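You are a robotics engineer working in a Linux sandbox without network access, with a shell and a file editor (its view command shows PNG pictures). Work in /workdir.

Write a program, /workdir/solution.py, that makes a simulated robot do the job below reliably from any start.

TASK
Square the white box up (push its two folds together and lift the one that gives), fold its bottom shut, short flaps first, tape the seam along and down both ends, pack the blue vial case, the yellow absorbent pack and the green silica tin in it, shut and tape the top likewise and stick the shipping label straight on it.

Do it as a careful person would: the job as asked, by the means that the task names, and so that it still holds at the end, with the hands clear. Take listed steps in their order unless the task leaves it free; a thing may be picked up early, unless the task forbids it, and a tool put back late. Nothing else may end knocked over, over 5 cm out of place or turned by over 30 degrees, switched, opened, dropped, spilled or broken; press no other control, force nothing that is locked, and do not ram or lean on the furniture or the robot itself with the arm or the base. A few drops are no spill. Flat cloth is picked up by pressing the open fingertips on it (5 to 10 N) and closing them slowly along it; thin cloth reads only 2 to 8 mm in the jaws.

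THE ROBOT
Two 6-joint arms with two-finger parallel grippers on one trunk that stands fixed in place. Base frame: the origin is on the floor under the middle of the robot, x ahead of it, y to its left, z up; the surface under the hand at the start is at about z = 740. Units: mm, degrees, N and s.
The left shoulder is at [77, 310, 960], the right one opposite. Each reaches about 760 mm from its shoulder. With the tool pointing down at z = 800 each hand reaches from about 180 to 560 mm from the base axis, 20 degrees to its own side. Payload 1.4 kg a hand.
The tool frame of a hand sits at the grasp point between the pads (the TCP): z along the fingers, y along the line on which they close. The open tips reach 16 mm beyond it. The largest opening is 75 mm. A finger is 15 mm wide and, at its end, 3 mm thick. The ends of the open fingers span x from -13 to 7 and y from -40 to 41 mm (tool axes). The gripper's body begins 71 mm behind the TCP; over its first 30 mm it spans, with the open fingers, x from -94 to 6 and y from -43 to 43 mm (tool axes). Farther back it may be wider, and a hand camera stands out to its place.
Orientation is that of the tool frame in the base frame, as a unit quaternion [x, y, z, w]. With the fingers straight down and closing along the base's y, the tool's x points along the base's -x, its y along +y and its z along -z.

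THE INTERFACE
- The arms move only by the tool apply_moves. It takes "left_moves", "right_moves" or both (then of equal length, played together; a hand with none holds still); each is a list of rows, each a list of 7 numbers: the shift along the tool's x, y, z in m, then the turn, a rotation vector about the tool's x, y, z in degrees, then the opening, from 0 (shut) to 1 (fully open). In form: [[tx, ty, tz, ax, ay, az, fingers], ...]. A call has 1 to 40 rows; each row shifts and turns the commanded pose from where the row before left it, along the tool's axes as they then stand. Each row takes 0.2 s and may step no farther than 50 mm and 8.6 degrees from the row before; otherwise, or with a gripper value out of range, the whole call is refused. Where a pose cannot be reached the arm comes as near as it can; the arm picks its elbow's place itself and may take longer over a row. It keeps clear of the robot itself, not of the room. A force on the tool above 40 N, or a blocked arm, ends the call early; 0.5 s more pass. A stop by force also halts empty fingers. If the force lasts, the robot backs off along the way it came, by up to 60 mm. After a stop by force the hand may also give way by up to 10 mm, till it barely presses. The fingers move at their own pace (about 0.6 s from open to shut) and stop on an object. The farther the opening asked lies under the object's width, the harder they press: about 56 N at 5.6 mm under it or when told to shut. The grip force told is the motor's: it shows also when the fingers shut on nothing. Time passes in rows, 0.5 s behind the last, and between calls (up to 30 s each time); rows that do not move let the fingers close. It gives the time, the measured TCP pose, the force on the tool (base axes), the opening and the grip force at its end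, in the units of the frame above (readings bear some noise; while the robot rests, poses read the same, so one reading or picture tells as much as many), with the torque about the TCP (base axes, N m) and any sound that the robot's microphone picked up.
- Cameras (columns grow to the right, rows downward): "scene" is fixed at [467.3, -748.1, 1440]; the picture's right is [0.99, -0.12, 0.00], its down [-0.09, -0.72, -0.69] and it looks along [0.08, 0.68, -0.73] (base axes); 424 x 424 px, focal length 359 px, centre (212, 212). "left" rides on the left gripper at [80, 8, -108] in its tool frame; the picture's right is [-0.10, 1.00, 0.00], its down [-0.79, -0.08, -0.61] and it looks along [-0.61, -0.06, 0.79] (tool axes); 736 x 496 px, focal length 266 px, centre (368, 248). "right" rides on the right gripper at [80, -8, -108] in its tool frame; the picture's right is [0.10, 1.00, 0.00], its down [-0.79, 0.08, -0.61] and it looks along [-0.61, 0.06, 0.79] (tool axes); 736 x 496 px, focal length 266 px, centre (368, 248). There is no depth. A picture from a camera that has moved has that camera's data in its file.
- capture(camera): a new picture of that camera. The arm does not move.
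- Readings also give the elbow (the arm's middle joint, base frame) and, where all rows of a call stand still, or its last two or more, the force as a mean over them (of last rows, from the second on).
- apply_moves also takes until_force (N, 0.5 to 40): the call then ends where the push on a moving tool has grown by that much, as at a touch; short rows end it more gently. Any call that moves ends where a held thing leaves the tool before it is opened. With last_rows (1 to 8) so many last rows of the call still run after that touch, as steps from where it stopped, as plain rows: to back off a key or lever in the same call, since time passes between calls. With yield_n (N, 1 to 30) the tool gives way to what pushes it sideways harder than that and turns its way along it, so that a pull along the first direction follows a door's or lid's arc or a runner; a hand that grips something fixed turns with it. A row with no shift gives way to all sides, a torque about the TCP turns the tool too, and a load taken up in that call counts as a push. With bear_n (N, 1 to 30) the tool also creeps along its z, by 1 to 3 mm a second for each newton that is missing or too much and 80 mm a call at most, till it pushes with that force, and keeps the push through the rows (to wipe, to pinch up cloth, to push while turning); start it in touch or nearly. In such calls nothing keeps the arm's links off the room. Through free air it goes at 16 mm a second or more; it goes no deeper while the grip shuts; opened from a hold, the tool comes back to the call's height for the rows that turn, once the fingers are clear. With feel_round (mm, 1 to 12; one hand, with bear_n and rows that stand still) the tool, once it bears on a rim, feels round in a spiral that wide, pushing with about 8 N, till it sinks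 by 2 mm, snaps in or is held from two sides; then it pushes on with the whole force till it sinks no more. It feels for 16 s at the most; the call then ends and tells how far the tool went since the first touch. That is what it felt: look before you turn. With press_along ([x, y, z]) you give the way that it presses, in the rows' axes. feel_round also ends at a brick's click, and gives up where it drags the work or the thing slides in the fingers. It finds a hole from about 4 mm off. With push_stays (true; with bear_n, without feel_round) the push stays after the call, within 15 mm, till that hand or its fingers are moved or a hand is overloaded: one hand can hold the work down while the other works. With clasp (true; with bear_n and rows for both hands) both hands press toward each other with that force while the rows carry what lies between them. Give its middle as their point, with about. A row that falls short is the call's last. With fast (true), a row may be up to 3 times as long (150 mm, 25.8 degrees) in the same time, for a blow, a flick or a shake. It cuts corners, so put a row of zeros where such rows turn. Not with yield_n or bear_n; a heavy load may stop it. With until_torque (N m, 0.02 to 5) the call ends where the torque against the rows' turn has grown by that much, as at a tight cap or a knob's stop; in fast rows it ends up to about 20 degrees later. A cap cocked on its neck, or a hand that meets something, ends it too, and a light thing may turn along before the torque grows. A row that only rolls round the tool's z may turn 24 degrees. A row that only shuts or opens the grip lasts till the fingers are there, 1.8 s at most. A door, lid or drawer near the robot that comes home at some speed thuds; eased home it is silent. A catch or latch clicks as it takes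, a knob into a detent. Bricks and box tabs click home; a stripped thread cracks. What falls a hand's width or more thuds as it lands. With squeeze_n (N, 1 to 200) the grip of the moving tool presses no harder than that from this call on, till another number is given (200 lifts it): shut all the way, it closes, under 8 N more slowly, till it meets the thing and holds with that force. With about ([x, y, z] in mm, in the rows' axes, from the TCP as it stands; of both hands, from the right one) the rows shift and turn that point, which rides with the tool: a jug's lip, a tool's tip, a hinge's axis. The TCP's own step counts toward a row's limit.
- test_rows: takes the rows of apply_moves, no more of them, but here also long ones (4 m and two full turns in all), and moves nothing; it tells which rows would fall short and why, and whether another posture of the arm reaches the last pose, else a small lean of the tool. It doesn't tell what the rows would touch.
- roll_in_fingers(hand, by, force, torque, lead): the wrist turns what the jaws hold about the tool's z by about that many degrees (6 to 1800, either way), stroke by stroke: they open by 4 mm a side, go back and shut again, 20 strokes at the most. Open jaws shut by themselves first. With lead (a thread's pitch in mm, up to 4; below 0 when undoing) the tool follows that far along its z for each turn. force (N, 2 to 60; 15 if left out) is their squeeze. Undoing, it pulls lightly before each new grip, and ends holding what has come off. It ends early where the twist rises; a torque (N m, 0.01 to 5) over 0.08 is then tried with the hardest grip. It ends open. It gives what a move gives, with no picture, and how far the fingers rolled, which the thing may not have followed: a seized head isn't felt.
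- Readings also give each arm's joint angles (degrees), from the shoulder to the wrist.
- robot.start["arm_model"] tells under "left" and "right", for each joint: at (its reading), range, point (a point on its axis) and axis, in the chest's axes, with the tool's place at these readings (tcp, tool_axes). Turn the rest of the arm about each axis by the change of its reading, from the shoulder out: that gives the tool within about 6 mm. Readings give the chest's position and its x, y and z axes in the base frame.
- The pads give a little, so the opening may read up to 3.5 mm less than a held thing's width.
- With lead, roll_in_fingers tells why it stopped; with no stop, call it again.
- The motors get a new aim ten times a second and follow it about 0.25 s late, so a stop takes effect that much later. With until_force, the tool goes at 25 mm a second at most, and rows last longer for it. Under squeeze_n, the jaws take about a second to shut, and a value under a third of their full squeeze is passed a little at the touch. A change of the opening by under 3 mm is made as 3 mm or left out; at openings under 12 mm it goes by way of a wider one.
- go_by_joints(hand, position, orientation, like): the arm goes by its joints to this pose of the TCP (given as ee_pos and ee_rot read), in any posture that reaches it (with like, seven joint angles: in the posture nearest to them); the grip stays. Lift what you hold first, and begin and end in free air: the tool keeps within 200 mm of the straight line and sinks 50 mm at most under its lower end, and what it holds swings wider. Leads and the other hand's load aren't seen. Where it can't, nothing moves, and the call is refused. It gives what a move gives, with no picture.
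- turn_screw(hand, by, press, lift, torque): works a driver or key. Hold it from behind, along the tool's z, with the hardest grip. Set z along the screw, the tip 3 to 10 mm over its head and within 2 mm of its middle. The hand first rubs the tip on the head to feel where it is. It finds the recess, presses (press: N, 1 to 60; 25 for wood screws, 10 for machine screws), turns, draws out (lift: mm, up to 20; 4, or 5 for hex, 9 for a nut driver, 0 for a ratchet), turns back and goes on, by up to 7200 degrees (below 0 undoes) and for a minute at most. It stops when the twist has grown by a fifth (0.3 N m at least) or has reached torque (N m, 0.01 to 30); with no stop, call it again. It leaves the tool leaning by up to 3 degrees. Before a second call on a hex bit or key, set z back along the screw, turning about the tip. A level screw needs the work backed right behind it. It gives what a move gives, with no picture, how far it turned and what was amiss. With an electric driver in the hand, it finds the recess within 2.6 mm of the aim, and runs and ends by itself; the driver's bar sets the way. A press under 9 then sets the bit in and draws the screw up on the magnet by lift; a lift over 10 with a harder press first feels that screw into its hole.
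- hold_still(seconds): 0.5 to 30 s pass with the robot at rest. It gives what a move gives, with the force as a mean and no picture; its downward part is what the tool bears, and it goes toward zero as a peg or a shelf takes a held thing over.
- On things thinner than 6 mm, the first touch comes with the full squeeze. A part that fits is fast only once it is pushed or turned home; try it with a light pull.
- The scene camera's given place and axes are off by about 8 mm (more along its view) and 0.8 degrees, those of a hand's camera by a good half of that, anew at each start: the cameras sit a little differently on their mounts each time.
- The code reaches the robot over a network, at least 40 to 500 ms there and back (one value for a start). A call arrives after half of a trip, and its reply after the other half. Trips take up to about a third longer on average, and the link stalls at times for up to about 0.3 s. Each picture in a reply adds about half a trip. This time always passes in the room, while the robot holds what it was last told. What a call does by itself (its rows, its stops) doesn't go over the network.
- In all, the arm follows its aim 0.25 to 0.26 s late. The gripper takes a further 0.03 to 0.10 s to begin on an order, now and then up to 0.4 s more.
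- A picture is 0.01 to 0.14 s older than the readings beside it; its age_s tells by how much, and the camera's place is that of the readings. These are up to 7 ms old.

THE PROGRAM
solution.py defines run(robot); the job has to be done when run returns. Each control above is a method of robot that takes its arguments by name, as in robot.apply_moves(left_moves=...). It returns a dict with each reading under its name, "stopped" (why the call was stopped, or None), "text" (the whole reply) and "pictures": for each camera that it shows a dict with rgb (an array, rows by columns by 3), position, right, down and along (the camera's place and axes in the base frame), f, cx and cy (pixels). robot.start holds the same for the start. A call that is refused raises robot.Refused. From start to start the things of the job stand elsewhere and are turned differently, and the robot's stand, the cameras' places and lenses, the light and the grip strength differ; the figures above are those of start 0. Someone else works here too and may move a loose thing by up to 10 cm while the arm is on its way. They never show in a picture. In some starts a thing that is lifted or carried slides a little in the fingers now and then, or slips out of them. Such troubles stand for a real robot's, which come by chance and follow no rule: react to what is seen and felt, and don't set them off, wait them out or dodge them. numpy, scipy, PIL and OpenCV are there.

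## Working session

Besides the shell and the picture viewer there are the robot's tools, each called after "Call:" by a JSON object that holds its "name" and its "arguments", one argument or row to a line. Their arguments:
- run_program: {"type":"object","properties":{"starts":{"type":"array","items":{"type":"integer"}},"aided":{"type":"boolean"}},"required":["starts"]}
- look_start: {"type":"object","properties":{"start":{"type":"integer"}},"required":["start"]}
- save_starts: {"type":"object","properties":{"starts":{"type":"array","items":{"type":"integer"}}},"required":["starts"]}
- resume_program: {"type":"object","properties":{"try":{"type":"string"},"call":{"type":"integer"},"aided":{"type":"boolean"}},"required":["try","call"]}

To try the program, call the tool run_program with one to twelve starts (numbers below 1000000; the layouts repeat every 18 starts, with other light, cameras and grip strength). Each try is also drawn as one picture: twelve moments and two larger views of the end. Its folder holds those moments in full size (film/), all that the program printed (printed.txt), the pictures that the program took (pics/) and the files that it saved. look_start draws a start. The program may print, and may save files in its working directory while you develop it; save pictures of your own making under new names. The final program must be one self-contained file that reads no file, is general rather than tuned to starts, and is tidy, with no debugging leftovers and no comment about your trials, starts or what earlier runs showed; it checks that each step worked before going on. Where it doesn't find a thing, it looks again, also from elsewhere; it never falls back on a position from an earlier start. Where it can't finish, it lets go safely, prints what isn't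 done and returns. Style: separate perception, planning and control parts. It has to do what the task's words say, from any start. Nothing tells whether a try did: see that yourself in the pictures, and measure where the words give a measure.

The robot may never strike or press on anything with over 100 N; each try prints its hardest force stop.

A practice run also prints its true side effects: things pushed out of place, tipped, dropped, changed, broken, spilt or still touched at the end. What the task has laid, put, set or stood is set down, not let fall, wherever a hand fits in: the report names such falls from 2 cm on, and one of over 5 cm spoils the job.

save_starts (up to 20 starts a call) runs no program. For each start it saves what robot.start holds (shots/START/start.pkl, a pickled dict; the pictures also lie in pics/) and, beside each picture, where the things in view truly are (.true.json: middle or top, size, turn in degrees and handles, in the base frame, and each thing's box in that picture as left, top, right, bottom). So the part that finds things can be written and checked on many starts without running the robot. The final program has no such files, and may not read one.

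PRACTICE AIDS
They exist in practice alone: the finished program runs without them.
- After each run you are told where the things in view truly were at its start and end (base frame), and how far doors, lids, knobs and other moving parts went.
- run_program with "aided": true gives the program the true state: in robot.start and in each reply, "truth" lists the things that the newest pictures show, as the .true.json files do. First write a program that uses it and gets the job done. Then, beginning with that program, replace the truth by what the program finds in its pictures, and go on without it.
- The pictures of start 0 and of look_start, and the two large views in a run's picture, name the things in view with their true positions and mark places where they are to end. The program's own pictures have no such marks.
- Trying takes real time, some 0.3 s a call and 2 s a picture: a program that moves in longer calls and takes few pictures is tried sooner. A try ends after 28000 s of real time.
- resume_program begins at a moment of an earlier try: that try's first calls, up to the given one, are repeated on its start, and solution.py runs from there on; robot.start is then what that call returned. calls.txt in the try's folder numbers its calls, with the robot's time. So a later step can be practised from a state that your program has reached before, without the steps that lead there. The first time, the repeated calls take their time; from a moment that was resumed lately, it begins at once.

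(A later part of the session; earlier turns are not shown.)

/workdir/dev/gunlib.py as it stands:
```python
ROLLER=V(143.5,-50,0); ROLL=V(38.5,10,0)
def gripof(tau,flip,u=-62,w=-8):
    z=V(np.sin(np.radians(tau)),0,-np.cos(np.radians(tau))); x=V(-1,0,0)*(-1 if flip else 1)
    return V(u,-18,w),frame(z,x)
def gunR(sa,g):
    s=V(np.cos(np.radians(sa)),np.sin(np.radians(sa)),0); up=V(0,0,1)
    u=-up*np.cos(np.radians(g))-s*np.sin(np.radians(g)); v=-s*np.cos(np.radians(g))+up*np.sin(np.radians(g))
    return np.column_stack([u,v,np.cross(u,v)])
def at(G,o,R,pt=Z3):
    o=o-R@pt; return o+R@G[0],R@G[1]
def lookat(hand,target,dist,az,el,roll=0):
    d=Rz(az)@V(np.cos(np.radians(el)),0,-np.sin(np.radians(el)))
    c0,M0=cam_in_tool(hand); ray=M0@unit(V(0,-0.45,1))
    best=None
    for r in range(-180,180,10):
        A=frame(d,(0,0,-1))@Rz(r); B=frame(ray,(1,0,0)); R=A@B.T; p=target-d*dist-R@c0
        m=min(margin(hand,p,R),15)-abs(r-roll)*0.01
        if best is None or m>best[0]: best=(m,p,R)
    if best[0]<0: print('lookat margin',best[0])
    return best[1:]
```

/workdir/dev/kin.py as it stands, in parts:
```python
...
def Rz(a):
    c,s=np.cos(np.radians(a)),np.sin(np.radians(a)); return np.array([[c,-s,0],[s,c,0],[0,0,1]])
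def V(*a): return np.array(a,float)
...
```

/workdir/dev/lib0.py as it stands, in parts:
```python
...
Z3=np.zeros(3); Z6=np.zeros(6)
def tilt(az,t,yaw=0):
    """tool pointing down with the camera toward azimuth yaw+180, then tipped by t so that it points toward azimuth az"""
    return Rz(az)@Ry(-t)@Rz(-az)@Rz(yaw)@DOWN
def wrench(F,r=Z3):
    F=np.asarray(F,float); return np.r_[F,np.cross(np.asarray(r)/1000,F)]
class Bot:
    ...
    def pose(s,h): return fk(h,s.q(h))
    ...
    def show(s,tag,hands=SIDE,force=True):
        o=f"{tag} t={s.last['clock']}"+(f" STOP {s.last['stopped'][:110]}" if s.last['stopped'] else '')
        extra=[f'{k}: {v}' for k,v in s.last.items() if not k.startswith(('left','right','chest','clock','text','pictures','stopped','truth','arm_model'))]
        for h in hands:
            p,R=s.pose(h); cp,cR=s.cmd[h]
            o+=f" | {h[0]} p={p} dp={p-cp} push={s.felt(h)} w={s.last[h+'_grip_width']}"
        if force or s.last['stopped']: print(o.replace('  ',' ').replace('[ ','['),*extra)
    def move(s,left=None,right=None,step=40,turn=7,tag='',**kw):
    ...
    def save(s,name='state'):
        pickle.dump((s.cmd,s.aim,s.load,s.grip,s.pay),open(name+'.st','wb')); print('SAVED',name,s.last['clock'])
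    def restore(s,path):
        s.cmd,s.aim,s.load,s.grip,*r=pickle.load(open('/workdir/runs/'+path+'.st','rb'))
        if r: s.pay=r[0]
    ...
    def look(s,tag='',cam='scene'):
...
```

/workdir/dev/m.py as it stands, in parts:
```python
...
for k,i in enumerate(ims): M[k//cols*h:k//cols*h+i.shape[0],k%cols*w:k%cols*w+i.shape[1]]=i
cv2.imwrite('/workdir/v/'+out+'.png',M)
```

Call:
{"name": "resume_program", "arguments": {
  "try": "runs/015_start4",
  "call": 17,
  "aided": true
}}

```text
start 4: the program ran to its end; ended at 72 s after 25 calls; force stops 0; side effects: parcel left bottom is still touched; parcel gun is still touched; picture: runs/017_start4/film.png
truly, at the start (base frame, mm): white box middle [495.0, -25.0, 742.0], turned -90.0 degrees; blue vial case middle [490.0, 277.0, 759.0], turned 91.0 degrees; white box inside top [450.0, -25.0, 818.0], turned -90.0 degrees; yellow absorbent pack middle [490.0, 149.0, 755.0], turned -100.0 degrees; green silica tin middle [400.0, -365.0, 758.0], turned -90.0 degrees; shipping label middle [615.0, 240.0, 815.0], turned -90.0 degrees; white box back bottom flap middle [406.0, -175.0, 751.0], turned to 0.0 degrees (shut 90.0, open 0.0); white box right bottom flap middle [410.0, -210.0, 744.0], turned to -0.0 degrees (shut 90.0, open 0.0); white box front bottom flap middle [406.0, -25.0, 742.0], turned to 0.0 degrees (shut 90.0, open 0.0); white box left bottom flap middle [410.0, 10.0, 748.0], turned to 0.0 degrees (shut 90.0, open 0.0); white box back wall middle [495.0, -175.0, 751.0], turned to 178.0 degrees (shut 90.0, open 0.0); white box left wall middle [495.0, 10.0, 748.0], turned to 2.0 degrees (shut 90.0, open 0.0); white box right wall middle [495.0, -210.0, 744.0], turned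 to 2.0 degrees (shut 90.0, open 0.0); label feeder middle [641.0, 240.0, 777.0], turned -90.0 degrees; white box left top flap middle [580.0, 10.0, 748.0], turned to 0.0 degrees (shut 90.0, open 0.0); white box back top flap middle [584.0, -175.0, 751.0], turned to 0.0 degrees (shut 90.0, open 0.0)
truly, at the end (base frame, mm): white box middle [495.0, -25.0, 742.0], turned -90.0 degrees; blue vial case middle [490.0, 277.0, 759.0], turned 91.0 degrees; white box inside top [450.0, -25.0, 818.0], turned -90.0 degrees; yellow absorbent pack middle [490.0, 149.0, 755.0], turned -100.0 degrees; green silica tin middle [400.0, -365.0, 758.0], turned -90.0 degrees; shipping label middle [615.0, 240.0, 815.0], turned -90.0 degrees; white box left bottom flap middle [410.0, 10.0, 748.0], turned to 0.3 degrees (shut 90.0, open 0.0); red tape gun middle [475.0, -97.0, 912.0], turned -61.0 degrees; white box left wall middle [495.0, 10.0, 748.0], turned to 2.0 degrees (shut 90.0, open 0.0); white box front bottom flap middle [406.0, -25.0, 742.0], turned to 0.0 degrees (shut 90.0, open 0.0); white box left top flap middle [580.0, 10.0, 748.0], turned to 0.0 degrees (shut 90.0, open 0.0); white box front top flap middle [584.0, -25.0, 742.0], turned to 0.0 degrees (shut 90.0, open 0.0); white box back wall middle [495.0, -175.0, 751.0], turned to 178.0 degrees (shut 90.0, open 0.0); white box back bottom flap middle [406.0, -175.0, 751.0], turned to 0.0 degrees (shut 90.0, open 0.0); white box right wall middle [495.0, -210.0, 744.0], turned to 2.0 degrees (shut 90.0, open 0.0); white box right bottom flap middle [410.0, -210.0, 744.0], turned to -0.0 degrees (shut 90.0, open 0.0)
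truly, parts that move: white box back bottom flap turns from 90 (shut) to 0 (open) degrees: 0 at the start, 0 to 0 on the way, 0 at the end; white box right bottom flap turns from 90 (shut) to 0 (open) degrees: -0 at the start, -0 to -0 on the way, -0 at the end; white box front bottom flap turns from 90 (shut) to 0 (open) degrees: 0 at the start, 0 to 0 on the way, 0 at the end; white box left bottom flap turns from 90 (shut) to 0 (open) degrees: 0 at the start, 0 to 0.3 on the way, 0.3 at the end; white box back wall turns from 90 (shut) to 0 (open) degrees: 178 at the start, 178 to 178 on the way, 178 at the end; white box left wall turns from 90 (shut) to 0 (open) degrees: 2 at the start, 2 to 2 on the way, 2 at the end; white box right wall turns from 90 (shut) to 0 (open) degrees: 2 at the start, 2 to 2 on the way, 2 at the end; white box left top flap turns from 90 (shut) to 0 (open) degrees: 0 at the start, 0 to 0 on the way, 0 at the end
over t=50.7 | l p=[379.1 209.3 955.6] dp=[0. -0.1 -0. ] push=[0. 0. 0.] w=75.0 | r p=[531.2 -165.6 1003.9] dp=[-1.7 1.5 -2.9] push=[3.6 -0.2 3.6] w=21.8
   [1] box [495, -25, 742] yaw -90 tilt 0; bw=178[495, -175, 751] gun [539, -204, 971] yaw -60 tilt 90; lw=2 rw=2
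over t=60.2 | l p=[428.5 66.6 762.5] dp=[-1.5 1.6 -1.5] push=[-0.1 -0.1 -10.7] w=0.0 | r p=[530.9 -165.5 955.1] dp=[-2.  1.5 -1.7] push=[8.6 1.2 1.4] w=21.8
   [2] box [495, -25, 742] yaw -90 tilt 0; bw=178[495, -175, 751] gun [539, -204, 924] yaw -59 tilt 90; lw=2 rw=2
SAVED state 60.2
touch t=61.9 | r p=[530.9 -165.3 944.5] dp=[-2.  1.8 -2.4] push=[6.2 0.5 2.1] w=21.8
press t=63.0 | r p=[530.5 -165.4 942.5] dp=[-2.4 1.7 -4.4] push=[0.3 0. -1.5] w=21.8
   [3] box [495, -25, 742] yaw -90 tilt 0; bw=178[495, -175, 751] gun [539, -204, 913] yaw -59 tilt 91; lw=2 rw=2
d20 t=64.7 | r p=[521.1 -150.5 942. ] dp=[-1.8 -0.7 -4.9] push=[-1.1 0.1 -0.9] w=21.8
   [4] box [495, -25, 742] yaw -90 tilt 0; bw=178[495, -175, 751] gun [530, -192, 912] yaw -60 tilt 90; lw=2 rw=2
d50 t=66.8 | r p=[506.1 -125.  941.5] dp=[-1.8 -1.2 -5.3] push=[-1.8 0.1 0. ] w=21.8
   [5] box [495, -25, 742] yaw -90 tilt 0; bw=178[495, -175, 751] gun [515, -167, 912] yaw -61 tilt 90; lw=2 rw=2
d100 t=69.5 | r p=[480.5 -81.5 941.5] dp=[-2.4 -1. -5.4] push=[2.3 1.1 -1.5] w=21.8
   [6] box [495, -25, 742] yaw -90 tilt 0; bw=178[495, -175, 751] gun [490, -123, 912] yaw -60 tilt 90; lw=2 rw=2
d130 t=71.4 | r p=[465.9 -55.4 941.9] dp=[-2. -0.9 -4.9] push=[1.3 0.9 -1. ] w=21.8
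   [7] box [495, -25, 742] yaw -90 tilt 0; bw=178[495, -175, 751] gun [475, -97, 912] yaw -61 tilt 90; lw=2 rw=2
SAVED laid 71.4
```

View /workdir/runs/017_start4/film.png

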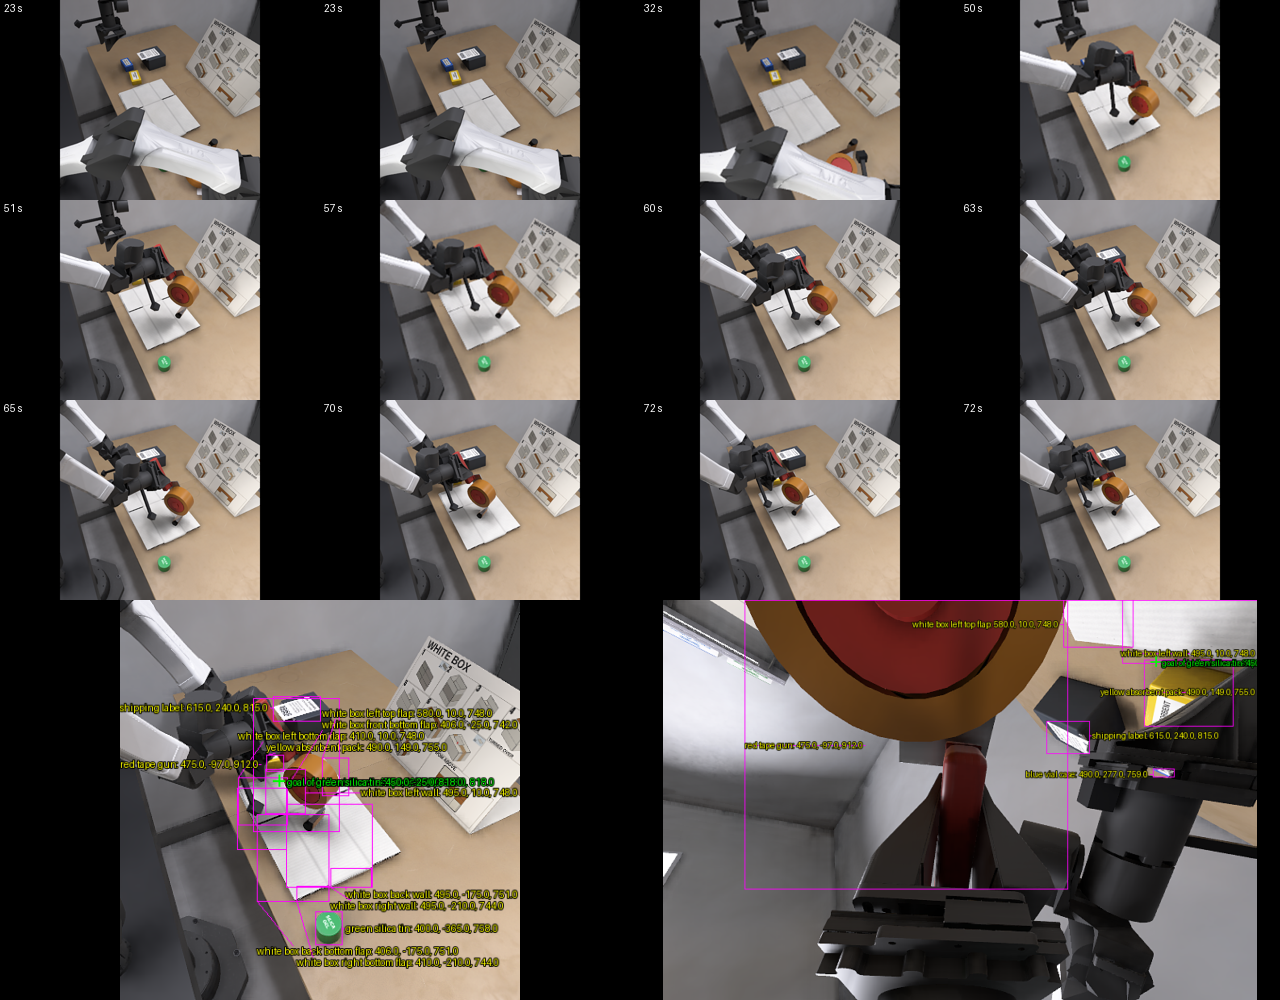

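```bash
cd /workdir/dev; grep -n "60.2\|71.4" ../runs/017_start4/calls.txt; cat > e3.py <<'E'
def run(robot):
    b=Bot(robot); b.restore('017_start4/state'); up=V(0,0,1); b.verbose=False
    G=gripof(15,1,-48)
    sa=120; s=Rz(sa)@V(1,0,0); c=V(560,-230,765)
    g=lambda d,dz=0,lean=30,F=Z3:(*at(G,c+s*d+up*dz,gunR(sa,lean),ROLLER),0,wrench(F,at(G,Z3,gunR(sa,lean),ROLLER)[0]*-1))
    for dz in (0,-3,-6,-9,-12):
        b.move(right=g(0,dz),step=3); o=b.last
        print(dz,(b.pose('right')[0]-b.cmd['right'][0]),o['right_force'],o['right_ft_torque'])
    b.look(); b.verbose=True
    for d in (20,50,100):
        b.move(right=g(d,-12),step=6,tag=f'd{d}'); print(b.last['right_force'],b.last['right_ft_torque']); b.look()
    b.save('laid')
E
./mk gunlib.py e3.py
```

```text
30:30 60.2 s apply_moves
41:41 71.4 s apply_moves
```

Call:
{"name": "resume_program", "arguments": {
  "try": "runs/017_start4",
  "call": 30,
  "aided": true
}}

```text
start 4: the program ran to its end; ended at 72 s after 12 calls; force stops 0; side effects: parcel left bottom is still touched; parcel gun is still touched; picture: runs/018_start4/film.png
truly, at the start (base frame, mm): white box middle [495.0, -25.0, 742.0], turned -90.0 degrees; blue vial case middle [490.0, 277.0, 759.0], turned 91.0 degrees; white box inside top [450.0, -25.0, 818.0], turned -90.0 degrees; yellow absorbent pack middle [490.0, 149.0, 755.0], turned -100.0 degrees; green silica tin middle [400.0, -365.0, 758.0], turned -90.0 degrees; shipping label middle [615.0, 240.0, 815.0], turned -90.0 degrees; white box back bottom flap middle [406.0, -175.0, 751.0], turned to 0.0 degrees (shut 90.0, open 0.0); white box right bottom flap middle [410.0, -210.0, 744.0], turned to -0.0 degrees (shut 90.0, open 0.0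); white box front bottom flap middle [406.0, -25.0, 742.0], turned to 0.0 degrees (shut 90.0, open 0.0); white box left bottom flap middle [410.0, 10.0, 748.0], turned to 0.0 degrees (shut 90.0, open 0.0); white box back wall middle [495.0, -175.0, 751.0], turned to 178.0 degrees (shut 90.0, open 0.0); white box left wall middle [495.0, 10.0, 748.0], turned to 2.0 degrees (shut 90.0, open 0.0); white box right wall middle [495.0, -210.0, 744.0], turned to 2.0 degrees (shut 90.0, open 0.0); label feeder middle [641.0, 240.0, 777.0], turned -90.0 degrees; white box left top flap middle [580.0, 10.0, 748.0], turned to 0.0 degrees (shut 90.0, open 0.0); white box back top flap middle [584.0, -175.0, 751.0], turned to 0.0 degrees (shut 90.0, open 0.0)
truly, at the end (base frame, mm): white box middle [495.0, -25.0, 742.0], turned -90.0 degrees; blue vial case middle [490.0, 277.0, 759.0], turned 91.0 degrees; white box inside top [450.0, -25.0, 818.0], turned -90.0 degrees; yellow absorbent pack middle [490.0, 149.0, 755.0], turned -100.0 degrees; green silica tin middle [400.0, -365.0, 758.0], turned -90.0 degrees; shipping label middle [615.0, 240.0, 815.0], turned -90.0 degrees; white box left bottom flap middle [410.0, 10.0, 748.0], turned to 0.3 degrees (shut 90.0, open 0.0); red tape gun middle [495.0, -120.0, 912.0], turned -56.0 degrees; white box left wall middle [495.0, 10.0, 748.0], turned to 2.0 degrees (shut 90.0, open 0.0); white box front bottom flap middle [406.0, -25.0, 742.0], turned to 0.0 degrees (shut 90.0, open 0.0); white box left top flap middle [580.0, 10.0, 748.0], turned to 0.0 degrees (shut 90.0, open 0.0); white box front top flap middle [584.0, -25.0, 742.0], turned to 0.0 degrees (shut 90.0, open 0.0); white box back wall middle [495.0, -175.0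, 751.0], turned to 178.0 degrees (shut 90.0, open 0.0); white box back bottom flap middle [406.0, -175.0, 751.0], turned to 0.0 degrees (shut 90.0, open 0.0); white box right wall middle [495.0, -210.0, 744.0], turned to 2.0 degrees (shut 90.0, open 0.0); white box back top flap middle [584.0, -175.0, 751.0], turned to 0.0 degrees (shut 90.0, open 0.0)
truly, parts that move: white box back bottom flap turns from 90 (shut) to 0 (open) degrees: 0 at the start, 0 to 0 on the way, 0 at the end; white box right bottom flap turns from 90 (shut) to 0 (open) degrees: -0 at the start, -0 to -0 on the way, -0 at the end; white box front bottom flap turns from 90 (shut) to 0 (open) degrees: 0 at the start, 0 to 0 on the way, 0 at the end; white box left bottom flap turns from 90 (shut) to 0 (open) degrees: 0 at the start, 0 to 0.3 on the way, 0.3 at the end; white box back wall turns from 90 (shut) to 0 (open) degrees: 178 at the start, 178 to 178 on the way, 178 at the end; white box left wall turns from 90 (shut) to 0 (open) degrees: 2 at the start, 2 to 2 on the way, 2 at the end; white box right wall turns from 90 (shut) to 0 (open) degrees: 2 at the start, 2 to 2 on the way, 2 at the end; white box left top flap turns from 90 (shut) to 0 (open) degrees: 0 at the start, 0 to 0 on the way, 0 at the end
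0 [-2.1  1.4 -2. ] [-0.1, 0.1, -1.5] [0.19, 0.15, 0.04]
-3 [-0.7  1.4  0.4] [0.8, 0.1, -0.8] [0.18, 0.16, 0.04]
-6 [-0.3  1.2  3.2] [1.2, 0.4, -1.1] [0.14, 0.21, -0.01]
-9 [1.2 1.7 5.6] [-0.7, 0.3, 0.3] [0.13, 0.2, -0.02]
-12 [2.6 1.8 8. ] [-0.1, 0.0, 0.2] [0.08, 0.17, 0.01]
   [1] box [495, -25, 742] yaw -90 tilt 0; bw=178[495, -175, 751] gun [545, -203, 913] yaw -55 tilt 93; lw=2 rw=2
d20 t=66.9 | r p=[526.2 -148.9 942.6] dp=[3.3 0.9 7.8] push=[-4.3 -1.8 4. ] w=21.8
[1.3, -1.1, -4.4] [0.05, -0.02, 0.03]
   [2] box [495, -25, 742] yaw -90 tilt 0; bw=178[495, -175, 751] gun [536, -190, 912] yaw -56 tilt 93; lw=2 rw=2
d50 t=69.0 | r p=[511. -123.7 941.9] dp=[3.1 0.1 7.1] push=[-3.5 -1.3 3.6] w=21.8
[3.8, 0.9, -4.1] [0.07, -0.01, 0.0]
   [3] box [495, -25, 742] yaw -90 tilt 0; bw=178[495, -175, 751] gun [521, -165, 912] yaw -56 tilt 92; lw=2 rw=2
d100 t=71.7 | r p=[484.8 -79.1 942.5] dp=[1.9 1.4 7.6] push=[4. 1. 0.3] w=21.8
[-2.3, -1.8, -1.5] [0.08, 0.05, 0.04]
   [4] box [495, -25, 742] yaw -90 tilt 0; bw=178[495, -175, 751] gun [495, -120, 912] yaw -56 tilt 93; lw=2 rw=2
SAVED laid 71.7
```

```bash
cd /workdir; cat > dev/crop.py <<'E'
import sys,cv2,numpy as np
# crop.py out cols scale x0 y0 x1 y1 files
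out,cols,sc=sys.argv[1],int(sys.argv[2]),float(sys.argv[3]); x0,y0,x1,y1=map(int,sys.argv[4:8]); ims=[]
for f in sys.argv[8:]:
    im=cv2.resize(cv2.imread(f)[y0:y1,x0:x1],None,fx=sc,fy=sc,interpolation=cv2.INTER_CUBIC); cv2.putText(im,f.split('/')[-1][:-4],(4,14),0,0.5,(0,255,255),1); ims.append(im)
while len(ims)%cols: ims.append(ims[0]*0)
cv2.imwrite('/workdir/v/'+out+'.png',np.vstack([np.hstack(ims[i:i+cols]) for i in range(0,len(ims),cols)]))
E
python3 dev/crop.py a 4 2 150 170 320 330 runs/018_start4/s0[1-4].png
```

```text
(no output)
```

View /workdir/v/a.png

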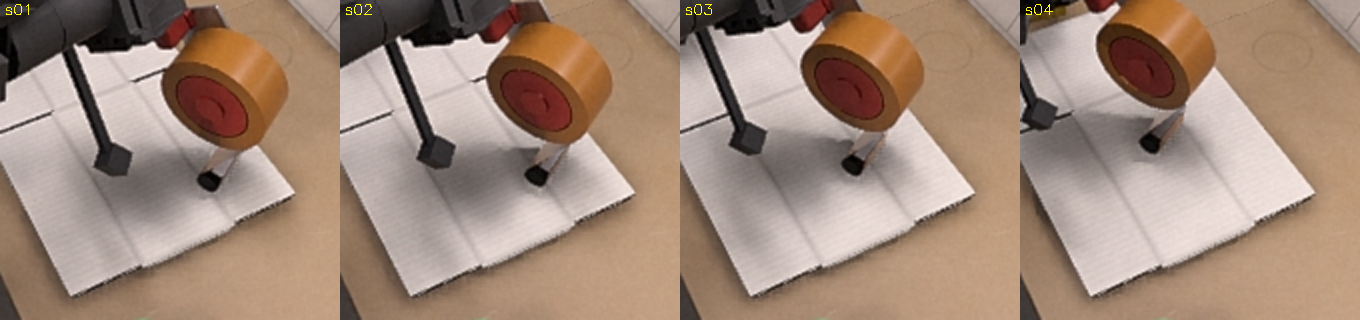

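```bash
cd /workdir/dev; cat > e3.py <<'E'
def run(robot):
    b=Bot(robot); b.restore('017_start4/state'); up=V(0,0,1); b.verbose=False
    G=gripof(15,1,-48)
    sa=120; s=Rz(sa)@V(1,0,0); c=V(560,-230,764)
    g=lambda d,dz=0,lean=30,F=0:(*at(G,c+s*d+up*dz,gunR(sa,lean),ROLLER),0,wrench(-F*up,at(G,Z3,gunR(sa,lean),ROLLER)[0]*-1))
    def rep(tag):
        p,R=b.pose('right'); Rg=R@G[1].T; r=p+Rg@(ROLLER-G[0])-c
        print(tag,'roller s,side,z',V(r@s,r@np.cross(up,s),r[2]),'axis dip',round(np.degrees(np.arcsin(Rg[2,2])),1),b.last['right_force'],b.last['right_ft_torque']); b.look()
    for lean,F in ((30,14),(0,14),(60,8)):
        b.move(right=g(0,15,lean),step=10)
        b.move(right=g(0,0,lean),step=5)
        b.move(right=g(0,0,lean,F)); robot.hold_still(seconds=1); rep(f'press {lean} {F}')
        b.move(right=g(60,0,lean,F),step=5); rep('pulled')
        b.move(right=g(60,15,lean,0),step=5)
E
./mk gunlib.py e3.py
```

```text
(no output)
```

Call:
{"name": "resume_program", "arguments": {
  "try": "runs/017_start4",
  "call": 30,
  "aided": true
}}

```text
start 4: the program ran to its end; ended at 97 s after 24 calls; force stops 0; side effects: parcel left bottom is still touched; parcel gun is still touched; picture: runs/019_start4/film.png
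truly, at the start (base frame, mm): white box middle [495.0, -25.0, 742.0], turned -90.0 degrees; blue vial case middle [490.0, 277.0, 759.0], turned 91.0 degrees; white box inside top [450.0, -25.0, 818.0], turned -90.0 degrees; yellow absorbent pack middle [490.0, 149.0, 755.0], turned -100.0 degrees; green silica tin middle [400.0, -365.0, 758.0], turned -90.0 degrees; shipping label middle [615.0, 240.0, 815.0], turned -90.0 degrees; white box back bottom flap middle [406.0, -175.0, 751.0], turned to 0.0 degrees (shut 90.0, open 0.0); white box right bottom flap middle [410.0, -210.0, 744.0], turned to -0.0 degrees (shut 90.0, open 0.0); white box front bottom flap middle [406.0, -25.0, 742.0], turned to 0.0 degrees (shut 90.0, open 0.0); white box left bottom flap middle [410.0, 10.0, 748.0], turned to 0.0 degrees (shut 90.0, open 0.0); white box back wall middle [495.0, -175.0, 751.0], turned to 178.0 degrees (shut 90.0, open 0.0); white box left wall middle [495.0, 10.0, 748.0], turned to 2.0 degrees (shut 90.0, open 0.0); white box right wall middle [495.0, -210.0, 744.0], turned to 2.0 degrees (shut 90.0, open 0.0); label feeder middle [641.0, 240.0, 777.0], turned -90.0 degrees; white box left top flap middle [580.0, 10.0, 748.0], turned to 0.0 degrees (shut 90.0, open 0.0); white box back top flap middle [584.0, -175.0, 751.0], turned to 0.0 degrees (shut 90.0, open 0.0)
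truly, at the end (base frame, mm): white box middle [495.0, -25.0, 742.0], turned -90.0 degrees; blue vial case middle [490.0, 277.0, 759.0], turned 91.0 degrees; white box inside top [450.0, -25.0, 819.0], turned -90.0 degrees; yellow absorbent pack middle [490.0, 149.0, 755.0], turned -100.0 degrees; green silica tin middle [400.0, -365.0, 758.0], turned -90.0 degrees; shipping label middle [615.0, 240.0, 815.0], turned -90.0 degrees; white box left bottom flap middle [410.0, 10.0, 748.0], turned to 0.3 degrees (shut 90.0, open 0.0); red tape gun middle [476.0, -96.0, 893.0], turned -60.0 degrees; white box left wall middle [495.0, 10.0, 748.0], turned to 2.0 degrees (shut 90.0, open 0.0); white box front bottom flap middle [406.0, -25.0, 742.0], turned to -0.0 degrees (shut 90.0, open 0.0); white box left top flap middle [580.0, 10.0, 748.0], turned to 0.0 degrees (shut 90.0, open 0.0); white box front top flap middle [584.0, -25.0, 742.0], turned to 0.0 degrees (shut 90.0, open 0.0); white box back wall middle [495.0, -175.0, 751.0], turned to 178.0 degrees (shut 90.0, open 0.0); white box back bottom flap middle [406.0, -175.0, 751.0], turned to 0.0 degrees (shut 90.0, open 0.0); white box right wall middle [495.0, -210.0, 744.0], turned to 2.0 degrees (shut 90.0, open 0.0); white box right bottom flap middle [410.0, -210.0, 744.0], turned to -0.0 degrees (shut 90.0, open 0.0)
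truly, parts that move: white box back bottom flap turns from 90 (shut) to 0 (open) degrees: 0 at the start, 0 to 0 on the way, 0 at the end; white box right bottom flap turns from 90 (shut) to 0 (open) degrees: -0 at the start, -0 to -0 on the way, -0 at the end; white box front bottom flap turns from 90 (shut) to 0 (open) degrees: 0 at the start, 0 to 0 on the way, -0 at the end; white box left bottom flap turns from 90 (shut) to 0 (open) degrees: 0 at the start, 0 to 0.3 on the way, 0.3 at the end; white box back wall turns from 90 (shut) to 0 (open) degrees: 178 at the start, 178 to 178 on the way, 178 at the end; white box left wall turns from 90 (shut) to 0 (open) degrees: 2 at the start, 2 to 2 on the way, 2 at the end; white box right wall turns from 90 (shut) to 0 (open) degrees: 2 at the start, 2 to 2 on the way, 2 at the end; white box left top flap turns from 90 (shut) to 0 (open) degrees: 0 at the start, 0 to 0 on the way, 0 at the end
press 30 14 roller s,side,z [ 6.9  4.7 -8.5] axis dip 1.1 [-2.1, 1.0, 10.8] [-0.61, 0.1, -0.11]
   [1] box [495, -25, 742] yaw -90 tilt 0; bw=178[495, -175, 751] gun [539, -204, 913] yaw -59 tilt 91; lw=2 rw=2
pulled roller s,side,z [54.9 10.9 -7. ] axis dip 2.1 [1.1, -0.6, 6.0] [-0.65, -0.5, 0.08]
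   [2] box [495, -25, 742] yaw -90 tilt 0; bw=178[495, -175, 751] gun [510, -163, 911] yaw -62 tilt 89; lw=2 rw=2
press 0 14 roller s,side,z [ 2.3  8.9 -6.9] axis dip 1.6 [0.1, -0.4, 10.0] [0.22, 0.52, -0.02]
   [3] box [495, -25, 742] yaw -90 tilt 0; bw=178[495, -175, 751] gun [576, -273, 906] yaw 166 tilt 90; lw=2 rw=2
pulled roller s,side,z [47.9  4.3 -6.5] axis dip 0.7 [2.6, -1.5, 7.8] [-0.02, 0.38, 0.04]
   [4] box [495, -25, 742] yaw -90 tilt 0; bw=178[495, -175, 751] gun [553, -230, 908] yaw -50 tilt 90; lw=2 rw=2
press 60 8 roller s,side,z [ 4.3  1.  -6.2] axis dip 0.6 [0.4, -0.3, 0.6] [-0.62, -0.38, 0.15]
   [5] box [495, -25, 742] yaw -90 tilt 0; bw=178[495, -175, 751] gun [505, -147, 879] yaw -60 tilt 90; lw=2 rw=2
pulled roller s,side,z [60.7  4.  -5.9] axis dip 1.1 [0.2, -1.8, 2.0] [-0.59, -0.37, 0.05]
   [6] box [495, -25, 742] yaw -90 tilt 0; bw=178[495, -175, 751] gun [476, -100, 878] yaw -61 tilt 90; lw=2 rw=2
```

```bash
cd /workdir; python3 dev/crop.py a 3 2.4 150 170 320 330 $(dev/last)/s0[1-6].png
```

```text
(no output)
```

View /workdir/v/a.png

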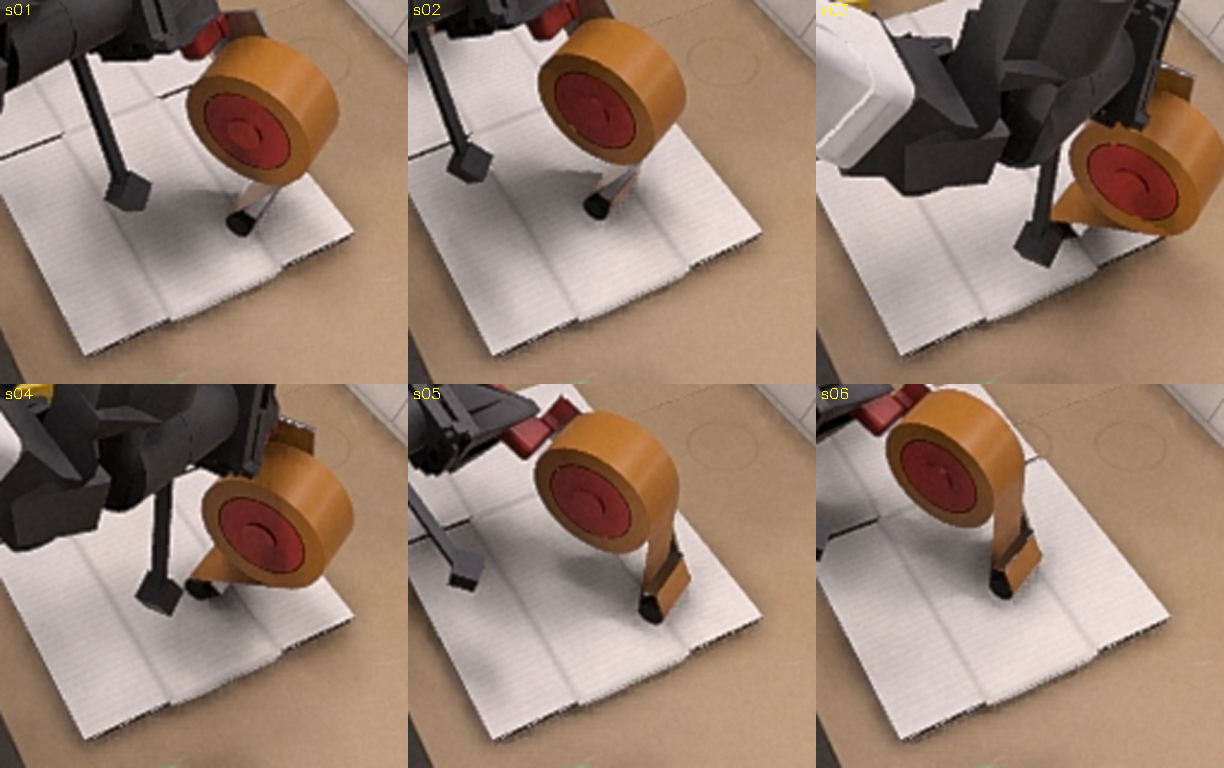

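```bash
cd /workdir/dev; cat > e3.py <<'E'
def run(robot):
    b=Bot(robot); b.restore('017_start4/state'); up=V(0,0,1); b.verbose=False
    G=gripof(15,1,-48)
    b.move(left=[(V(430,65,800),None,0),(V(350,330,900),None,0)])
    sa=150; s=Rz(sa)@V(1,0,0); c=V(520,-5,762)
    g=lambda d,dz=0,lean=30,F=0:(*at(G,c+s*d+up*dz,gunR(sa,lean),ROLLER),0,wrench(-F*up,at(G,Z3,gunR(sa,lean),ROLLER)[0]*-1))
    def rep(tag):
        p,R=b.pose('right'); Rg=R@G[1].T; r=p+Rg@(ROLLER-G[0])-c
        print(tag,'roller s,side,z',V(r@s,r@np.cross(up,s),r[2]),'axis dip',round(np.degrees(np.arcsin(Rg[2,2])),1),b.last['right_force'],b.last['right_ft_torque']); b.look()
    for lean,F in ((30,10),(0,10),(-25,10)):
        b.move(right=g(0,25,lean),step=10)
        b.move(right=g(0,0,lean),step=5)
        b.move(right=g(0,0,lean,F)); robot.hold_still(seconds=1); rep(f'press {lean} {F}')
        b.move(right=g(70,0,lean,F),step=5); rep('pulled')
        b.move(right=g(70,15,lean,0),step=5)
E
./mk gunlib.py e3.py
```

```text
(no output)
```

Call:
{"name": "resume_program", "arguments": {
  "try": "runs/017_start4",
  "call": 30,
  "aided": true
}}

```text
start 4: the program ran to its end; ended at 107 s after 25 calls; force stops 0; side effects: parcel gun is still touched; picture: runs/020_start4/film.png
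truly, at the start (base frame, mm): white box middle [495.0, -25.0, 742.0], turned -90.0 degrees; blue vial case middle [490.0, 277.0, 759.0], turned 91.0 degrees; white box inside top [450.0, -25.0, 818.0], turned -90.0 degrees; yellow absorbent pack middle [490.0, 149.0, 755.0], turned -100.0 degrees; green silica tin middle [400.0, -365.0, 758.0], turned -90.0 degrees; shipping label middle [615.0, 240.0, 815.0], turned -90.0 degrees; white box back bottom flap middle [406.0, -175.0, 751.0], turned to 0.0 degrees (shut 90.0, open 0.0); white box right bottom flap middle [410.0, -210.0, 744.0], turned to -0.0 degrees (shut 90.0, open 0.0); white box front bottom flap middle [406.0, -25.0, 742.0], turned to 0.0 degrees (shut 90.0, open 0.0); white box left bottom flap middle [410.0, 10.0, 748.0], turned to 0.0 degrees (shut 90.0, open 0.0); white box back wall middle [495.0, -175.0, 751.0], turned to 178.0 degrees (shut 90.0, open 0.0); white box left wall middle [495.0, 10.0, 748.0], turned to 2.0 degrees (shut 90.0, open 0.0); white box right wall middle [495.0, -210.0, 744.0], turned to 2.0 degrees (shut 90.0, open 0.0); label feeder middle [641.0, 240.0, 777.0], turned -90.0 degrees; white box left top flap middle [580.0, 10.0, 748.0], turned to 0.0 degrees (shut 90.0, open 0.0); white box back top flap middle [584.0, -175.0, 751.0], turned to 0.0 degrees (shut 90.0, open 0.0)
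truly, at the end (base frame, mm): white box middle [494.0, -24.0, 742.0], turned -90.0 degrees; white box inside top [449.0, -24.0, 818.0], turned -90.0 degrees; yellow absorbent pack middle [490.0, 149.0, 755.0], turned -100.0 degrees; green silica tin middle [400.0, -365.0, 758.0], turned -90.0 degrees; shipping label middle [615.0, 240.0, 815.0], turned -90.0 degrees; red tape gun middle [546.0, -24.0, 881.0], turned 150.0 degrees; white box left top flap middle [579.0, 12.0, 748.0], turned to 0.0 degrees (shut 90.0, open 0.0); white box front top flap middle [583.0, -23.0, 742.0], turned to 0.0 degrees (shut 90.0, open 0.0); white box left wall middle [494.0, 11.0, 748.0], turned to 2.0 degrees (shut 90.0, open 0.0); white box left bottom flap middle [409.0, 11.0, 748.0], turned to 0.3 degrees (shut 90.0, open 0.0); white box back top flap middle [584.0, -173.0, 751.0], turned to 0.0 degrees (shut 90.0, open 0.0); white box front bottom flap middle [405.0, -24.0, 742.0], turned to 0.0 degrees (shut 90.0, open 0.0); white box back wall middle [495.0, -174.0, 751.0], turned to 178.0 degrees (shut 90.0, open 0.0); white box right top flap middle [580.0, -208.0, 744.0], turned to -0.0 degrees (shut 90.0, open 0.0); white box right wall middle [495.0, -209.0, 744.0], turned to 2.0 degrees (shut 90.0, open 0.0); white box back bottom flap middle [406.0, -174.0, 751.0], turned to 0.0 degrees (shut 90.0, open 0.0)
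truly, parts that move: white box back bottom flap turns from 90 (shut) to 0 (open) degrees: 0 at the start, 0 to 0 on the way, 0 at the end; white box right bottom flap turns from 90 (shut) to 0 (open) degrees: -0 at the start, -0 to -0 on the way, -0 at the end; white box front bottom flap turns from 90 (shut) to 0 (open) degrees: 0 at the start, 0 to 0 on the way, 0 at the end; white box left bottom flap turns from 90 (shut) to 0 (open) degrees: 0 at the start, 0 to 0.4 on the way, 0.3 at the end; white box back wall turns from 90 (shut) to 0 (open) degrees: 178 at the start, 178 to 178 on the way, 178 at the end; white box left wall turns from 90 (shut) to 0 (open) degrees: 2 at the start, 2 to 2 on the way, 2 at the end; white box right wall turns from 90 (shut) to 0 (open) degrees: 2 at the start, 2 to 2 on the way, 2 at the end; white box left top flap turns from 90 (shut) to 0 (open) degrees: 0 at the start, 0 to 0 on the way, 0 at the end
press 30 10 roller s,side,z [ 3.6  2.8 -4. ] axis dip 0.6 [-1.7, -1.0, 7.6] [-0.42, -0.13, -0.08]
   [1] box [494, -24, 742] yaw -90 tilt 0; bw=178[495, -174, 751] gun [490, 9, 910] yaw -30 tilt 90; lw=2 rw=2
pulled roller s,side,z [64.6  5.2 -3.5] axis dip 1.0 [2.0, 1.5, 3.9] [-0.45, -0.44, 0.09]
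   [2] box [494, -24, 742] yaw -90 tilt 0; bw=178[495, -174, 751] gun [434, 38, 908] yaw -31 tilt 90; lw=2
press 0 10 roller s,side,z [ 2.3  3.5 -3.1] axis dip 0.6 [-2.8, -1.0, 6.7] [-0.07, 0.54, -0.02]
   [3] box [494, -24, 742] yaw -90 tilt 0; bw=178[495, -174, 751] gun [556, -29, 905] yaw -18 tilt 90; lw=2 rw=2
pulled roller s,side,z [62.5  0.7 -2.8] axis dip 0.1 [2.7, -0.1, 4.3] [-0.09, 0.3, 0.02]
   [4] box [494, -24, 742] yaw -90 tilt 0; bw=178[495, -174, 751] gun [502, 2, 905] yaw -16 tilt 91; lw=2 rw=2
press -25 10 roller s,side,z [-1.5  1.9 -3.8] axis dip 0.6 [-1.8, 0.1, 6.7] [0.26, 0.97, 0.02]
   [5] box [494, -24, 742] yaw -90 tilt 0; bw=178[495, -174, 751] gun [605, -57, 870] yaw 150 tilt 90; lw=2 rw=2
pulled roller s,side,z [67.   0.6 -3.8] axis dip 0.1 [4.5, 0.8, 4.1] [0.35, 0.85, 0.03]
   [6] box [494, -24, 742] yaw -90 tilt 0; bw=178[495, -174, 751] gun [547, -24, 869] yaw 149 tilt 90; lw=2 rw=2
```

```bash
cd /workdir; python3 dev/crop.py a 3 2 100 110 310 300 $(dev/last)/s0[1-6].png
```

```text
(no output)
```

View /workdir/v/a.png

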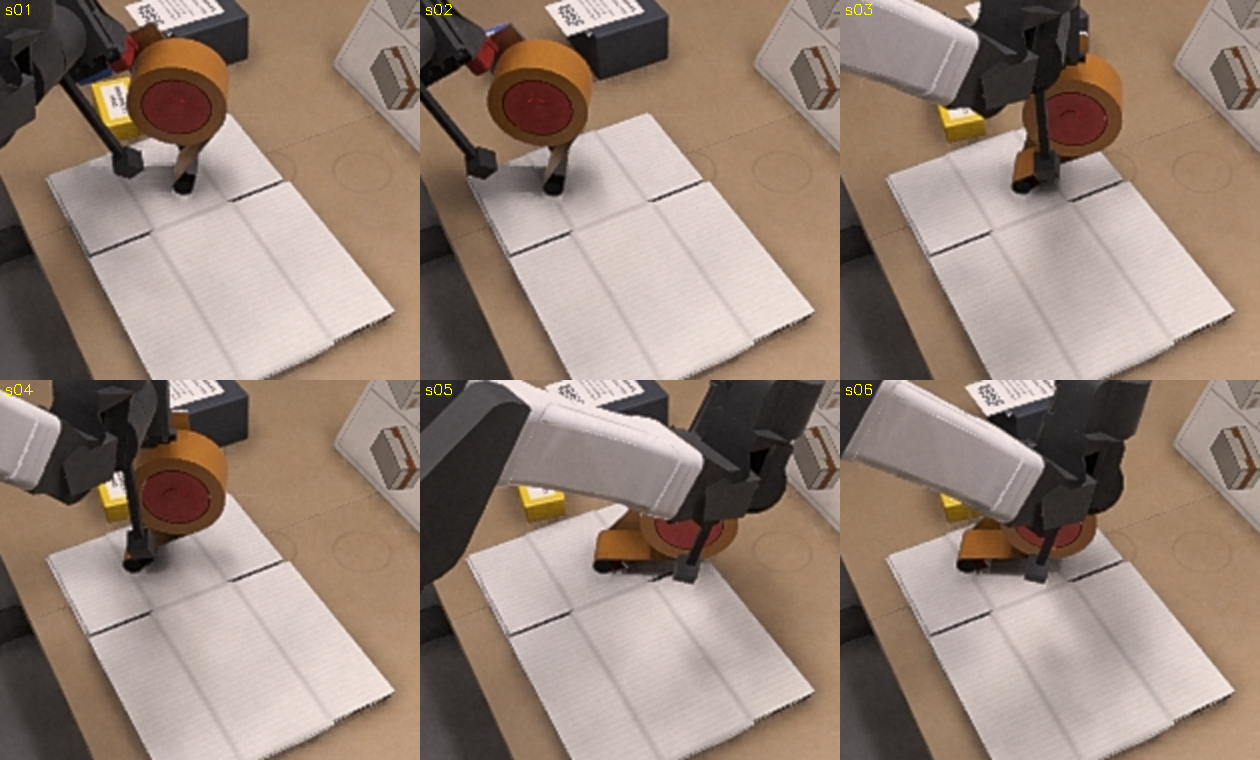

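```bash
cd /workdir/dev; cat > e2.py <<'E'
def run(robot):
    b=Bot(robot)
    RL=tilt(-90,27,0); RR=tilt(80,42,0)
    T=b.look(); y=T['white box back wall']['centre'][1]+150; x=T['white box back wall']['centre'][0]
    L=V(x,y+110,754); g=0.27
    def cr(a): return V(x,y-110-150*np.cos(np.radians(a)),743.5+150*np.sin(np.radians(a)))
    def hand(a,back=0,R=RR): return cr(a)+V(0,-3,3)-R[:,2]*(12+back)+V(0,0,1),R,g
    b.verbose=False
    b.move(left=(L+V(0,18,20),RL,0),right=(hand(2,12)[0]+V(0,0,20),RR,g),tag='near')
    b.move(left=(L+V(0,18,-1),RL,0),right=(hand(2)[0]+V(0,-10,2),RR,g),step=4,tag='down')
    b.move(left=(L+V(0,9,-1),RL,0),right=(hand(2)[0]+V(0,0,2),RR,g),step=3,tag='in'); b.show('in')
    F=20
    b.move(left=(None,None,0,V(0,-F,-1)),right=(None,None,g,V(0,F,0)),tag='push'); b.show('push'); b.look('','right')
    for a,F in ((12,15),(25,9),(45,4),(70,0),(96,0)):
        b.move(left=(None,None,0,V(0,-F,-1)),right=(*hand(a),V(0,F,0)),step=6,tag=f'a{a}'); b.show(f'a{a}',['right'])
        b.look()
    b.move(right=(*hand(96),V(0,0,-8))); b.show('press',['right']); b.look('','right')
    b.move(left=[(L+V(0,30,30),RL,0),(L+V(-100,220,120),RL,0)]); b.look()
    b.save()
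    for top in (120,140,160):
        b.move(right=[(*hand(a),V(0,0,-8)) for a in range(100,top+1,5)],step=8); b.show('over',['right'])
        b.look()
        b.move(right=[hand(a,3) for a in range(top,85,-5)],step=8); b.look()
        b.move(right=[hand(a,6) for a in range(85,65,-5)],step=8); b.look()
        b.move(right=[hand(a) for a in range(70,96,5)],step=8)
E
./mk e2.py
```

```text
(no output)
```

Call:
{"name": "resume_program", "arguments": {
  "try": "runs/008_start4",
  "call": 9,
  "aided": true
}}

```text
start 4: the program ran to its end; ended at 85 s after 41 calls; force stops 0; side effects: none; picture: runs/021_start4/film.png
truly, at the start (base frame, mm): white box middle [495.0, -25.0, 742.0], turned -90.0 degrees; blue vial case middle [490.0, 277.0, 759.0], turned 91.0 degrees; white box inside top [450.0, -25.0, 818.0], turned -90.0 degrees; yellow absorbent pack middle [490.0, 149.0, 755.0], turned -100.0 degrees; green silica tin middle [400.0, -365.0, 758.0], turned -90.0 degrees; shipping label middle [615.0, 240.0, 815.0], turned -90.0 degrees; white box back bottom flap middle [406.0, -175.0, 751.0], turned to 0.0 degrees (shut 90.0, open 0.0); white box right bottom flap middle [410.0, -210.0, 744.0], turned to -0.0 degrees (shut 90.0, open 0.0); white box front bottom flap middle [406.0, -25.0, 742.0], turned to 0.0 degrees (shut 90.0, open 0.0); white box left bottom flap middle [410.0, 10.0, 748.0], turned to 0.0 degrees (shut 90.0, open 0.0); white box back wall middle [495.0, -175.0, 751.0], turned to 178.0 degrees (shut 90.0, open 0.0); white box left wall middle [495.0, 10.0, 748.0], turned to 2.0 degrees (shut 90.0, open 0.0); white box right wall middle [495.0, -210.0, 744.0], turned to 2.0 degrees (shut 90.0, open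 0.0); label feeder middle [641.0, 240.0, 777.0], turned -90.0 degrees; white box left top flap middle [580.0, 10.0, 748.0], turned to 0.0 degrees (shut 90.0, open 0.0); white box back top flap middle [584.0, -175.0, 751.0], turned to 0.0 degrees (shut 90.0, open 0.0)
truly, at the end (base frame, mm): white box middle [504.0, -66.0, 742.0], turned -90.0 degrees; blue vial case middle [490.0, 277.0, 759.0], turned 91.0 degrees; white box inside top [459.0, -67.0, 818.0], turned -90.0 degrees; yellow absorbent pack middle [490.0, 149.0, 755.0], turned -100.0 degrees; green silica tin middle [400.0, -365.0, 758.0], turned -90.0 degrees; shipping label middle [615.0, 240.0, 815.0], turned -90.0 degrees; white box back wall middle [504.0, -216.0, 751.0], turned to 178.0 degrees (shut 90.0, open 0.0); white box back bottom flap middle [415.0, -217.0, 751.0], turned to 0.2 degrees (shut 90.0, open 0.0); white box right wall middle [504.0, -252.0, 744.0], turned to 2.0 degrees (shut 90.0, open 0.0); white box back top flap middle [593.0, -216.0, 751.0], turned to 0.2 degrees (shut 90.0, open 0.0); white box right bottom flap middle [419.0, -252.0, 744.0], turned to -0.1 degrees (shut 90.0, open 0.0); white box left wall middle [504.0, -31.0, 748.0], turned to 2.0 degrees (shut 90.0, open 0.0); white box right top flap middle [589.0, -251.0, 744.0], turned to -0.0 degrees (shut 90.0, open 0.0); white box front bottom flap middle [415.0, -67.0, 742.0], turned to 0.0 degrees (shut 90.0, open 0.0); white box front top flap middle [592.0, -66.0, 742.0], turned to 0.0 degrees (shut 90.0, open 0.0); white box left bottom flap middle [419.0, -32.0, 748.0], turned to 0.0 degrees (shut 90.0, open 0.0)
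truly, parts that move: white box back bottom flap turns from 90 (shut) to 0 (open) degrees: 0 at the start, 0 to 0.2 on the way, 0.2 at the end; white box right bottom flap turns from 90 (shut) to 0 (open) degrees: -0 at the start, -0.1 to -0 on the way, -0.1 at the end; white box front bottom flap turns from 90 (shut) to 0 (open) degrees: 0 at the start, 0 to 0 on the way, 0 at the end; white box left bottom flap turns from 90 (shut) to 0 (open) degrees: 0 at the start, 0 to 0 on the way, 0 at the end; white box back wall turns from 90 (shut) to 0 (open) degrees: 178 at the start, 178 to 178 on the way, 178 at the end; white box left wall turns from 90 (shut) to 0 (open) degrees: 2 at the start, 2 to 2 on the way, 2 at the end; white box right wall turns from 90 (shut) to 0 (open) degrees: 2 at the start, 2 to 2 on the way, 2 at the end; white box left top flap turns from 90 (shut) to 0 (open) degrees: 0 at the start, 0 to 0 on the way, 0 at the end
3] w=0.0 | r p=[501.3 -317.1 767.4] dp=[-0.3 4.7 3.7] push=[0.3 -1.9 -1.2] w=19.8
push t=20.4 | l p=[502.8 54.8 757.1] dp=[-0.2 -13.2  4.1] push=[0.7 -14.5  0.9] w=0.0 | r p=[500.6 -309.1 769.4] dp=[-1. 12.7 5.8] push=[-0.2 13.6 1.6] w=20.7
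   [2] box [504, -53, 742] yaw -90 tilt 0; bw=178[503, -203, 751] gun [529, -447, 771] yaw 9 tilt 6; lw=2 rw=2
a12 t=22.3 | r p=[499.7 -309.3 788.7] dp=[-1.9 9.3 1.1] push=[-0.4 8.2 3.8] w=20.5
   [3] box [504, -54, 747] yaw -90 tilt 3; bw=178[503, -203, 764] gun [530, -451, 769] yaw 9 tilt 0; lw=2 rw=2
a25 t=24.6 | r p=[497.4 -290.7 826. ] dp=[-4.2 17.2 6.2] push=[0.2 -2.2 3.2] w=20.0
   [4] box [504, -66, 743] yaw -90 tilt 0; bw=178[504, -216, 751] lw=2 rw=2
a45 t=27.4 | r p=[500.9 -269.5 865.4] dp=[-0.8 8.5 2.9] push=[0.4 -2.3 0.9] w=20.0
   [5] box [504, -66, 742] yaw -90 tilt 0; bw=178[504, -216, 751] lw=2 rw=2
a70 t=30.5 | r p=[501.5 -222.7 896.6] dp=[-0.1 0.5 -0.8] push=[0.8 -1.3 0.2] w=20.0
   [6] box [504, -66, 742] yaw -90 tilt 0; bw=178[504, -216, 751] lw=2 rw=2
a96 t=33.8 | r p=[500.4 -155.8 905.3] dp=[-1.2 0.5 -0.3] push=[0.8 -1.1 -0.4] w=20.0
   [7] box [504, -66, 742] yaw -90 tilt 0; bw=178[504, -216, 751] lw=2 rw=2
press t=35.3 | r p=[500.9 -163.8 894.6] dp=[-0.7 -7.5 -11. ] push=[0.8 0.4 -2.2] w=20.0
   [8] box [504, -66, 742] yaw -90 tilt 0; bw=178[504, -216, 751] lw=2 rw=2
   [9] box [504, -66, 742] yaw -90 tilt 0; bw=178[504, -216, 751] lw=2 rw=2
SAVED state 37.6
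over t=40.5 | r p=[499.6 -105.  874.8] dp=[-2.  -8.1 -11.5] push=[0.9 1.1 -2.5] w=20.0
   [10] box [504, -66, 742] yaw -90 tilt 0; bw=178[504, -216, 751] lw=2 rw=2
   [11] box [504, -66, 742] yaw -90 tilt 0; bw=178[504, -216, 751] lw=2 rw=2
   [12] box [504, -66, 742] yaw -90 tilt 0; bw=178[504, -216, 751] gun [530, -451, 769] yaw 9 tilt 0; lw=2 rw=2
over t=54.6 | r p=[498.7 -66.1 841.3] dp=[-2.9 -9.1 -11.5] push=[0.6 1.8 -3.3] w=20.0
   [13] box [504, -66, 742] yaw -90 tilt 0; bw=178[504, -216, 751] lw=2 rw=2
   [14] box [504, -66, 742] yaw -90 tilt 0; bw=178[504, -216, 751] lw=2 rw=2
   [15] box [504, -66, 742] yaw -90 tilt 0; bw=178[504, -216, 751] gun [530, -451, 769] yaw 9 tilt 0; lw=2 rw=2
over t=71.8 | r p=[497.3 -39.8 796.6] dp=[-4.4 -8.9 -11.1] push=[0.4 1.7 -3.4] w=20.0
   [16] box [504, -66, 742] yaw -90 tilt 0; bw=178[504, -216, 751] lw=2 rw=2
   [17] box [504, -66, 742] yaw -90 tilt 0; bw=178[504, -216, 751] lw=2 rw=2
   [18] box [504, -66, 742] yaw -90 tilt 0; bw=178[504, -216, 751] gun [530, -451, 769] yaw 9 tilt 0; lw=2 rw=2
```

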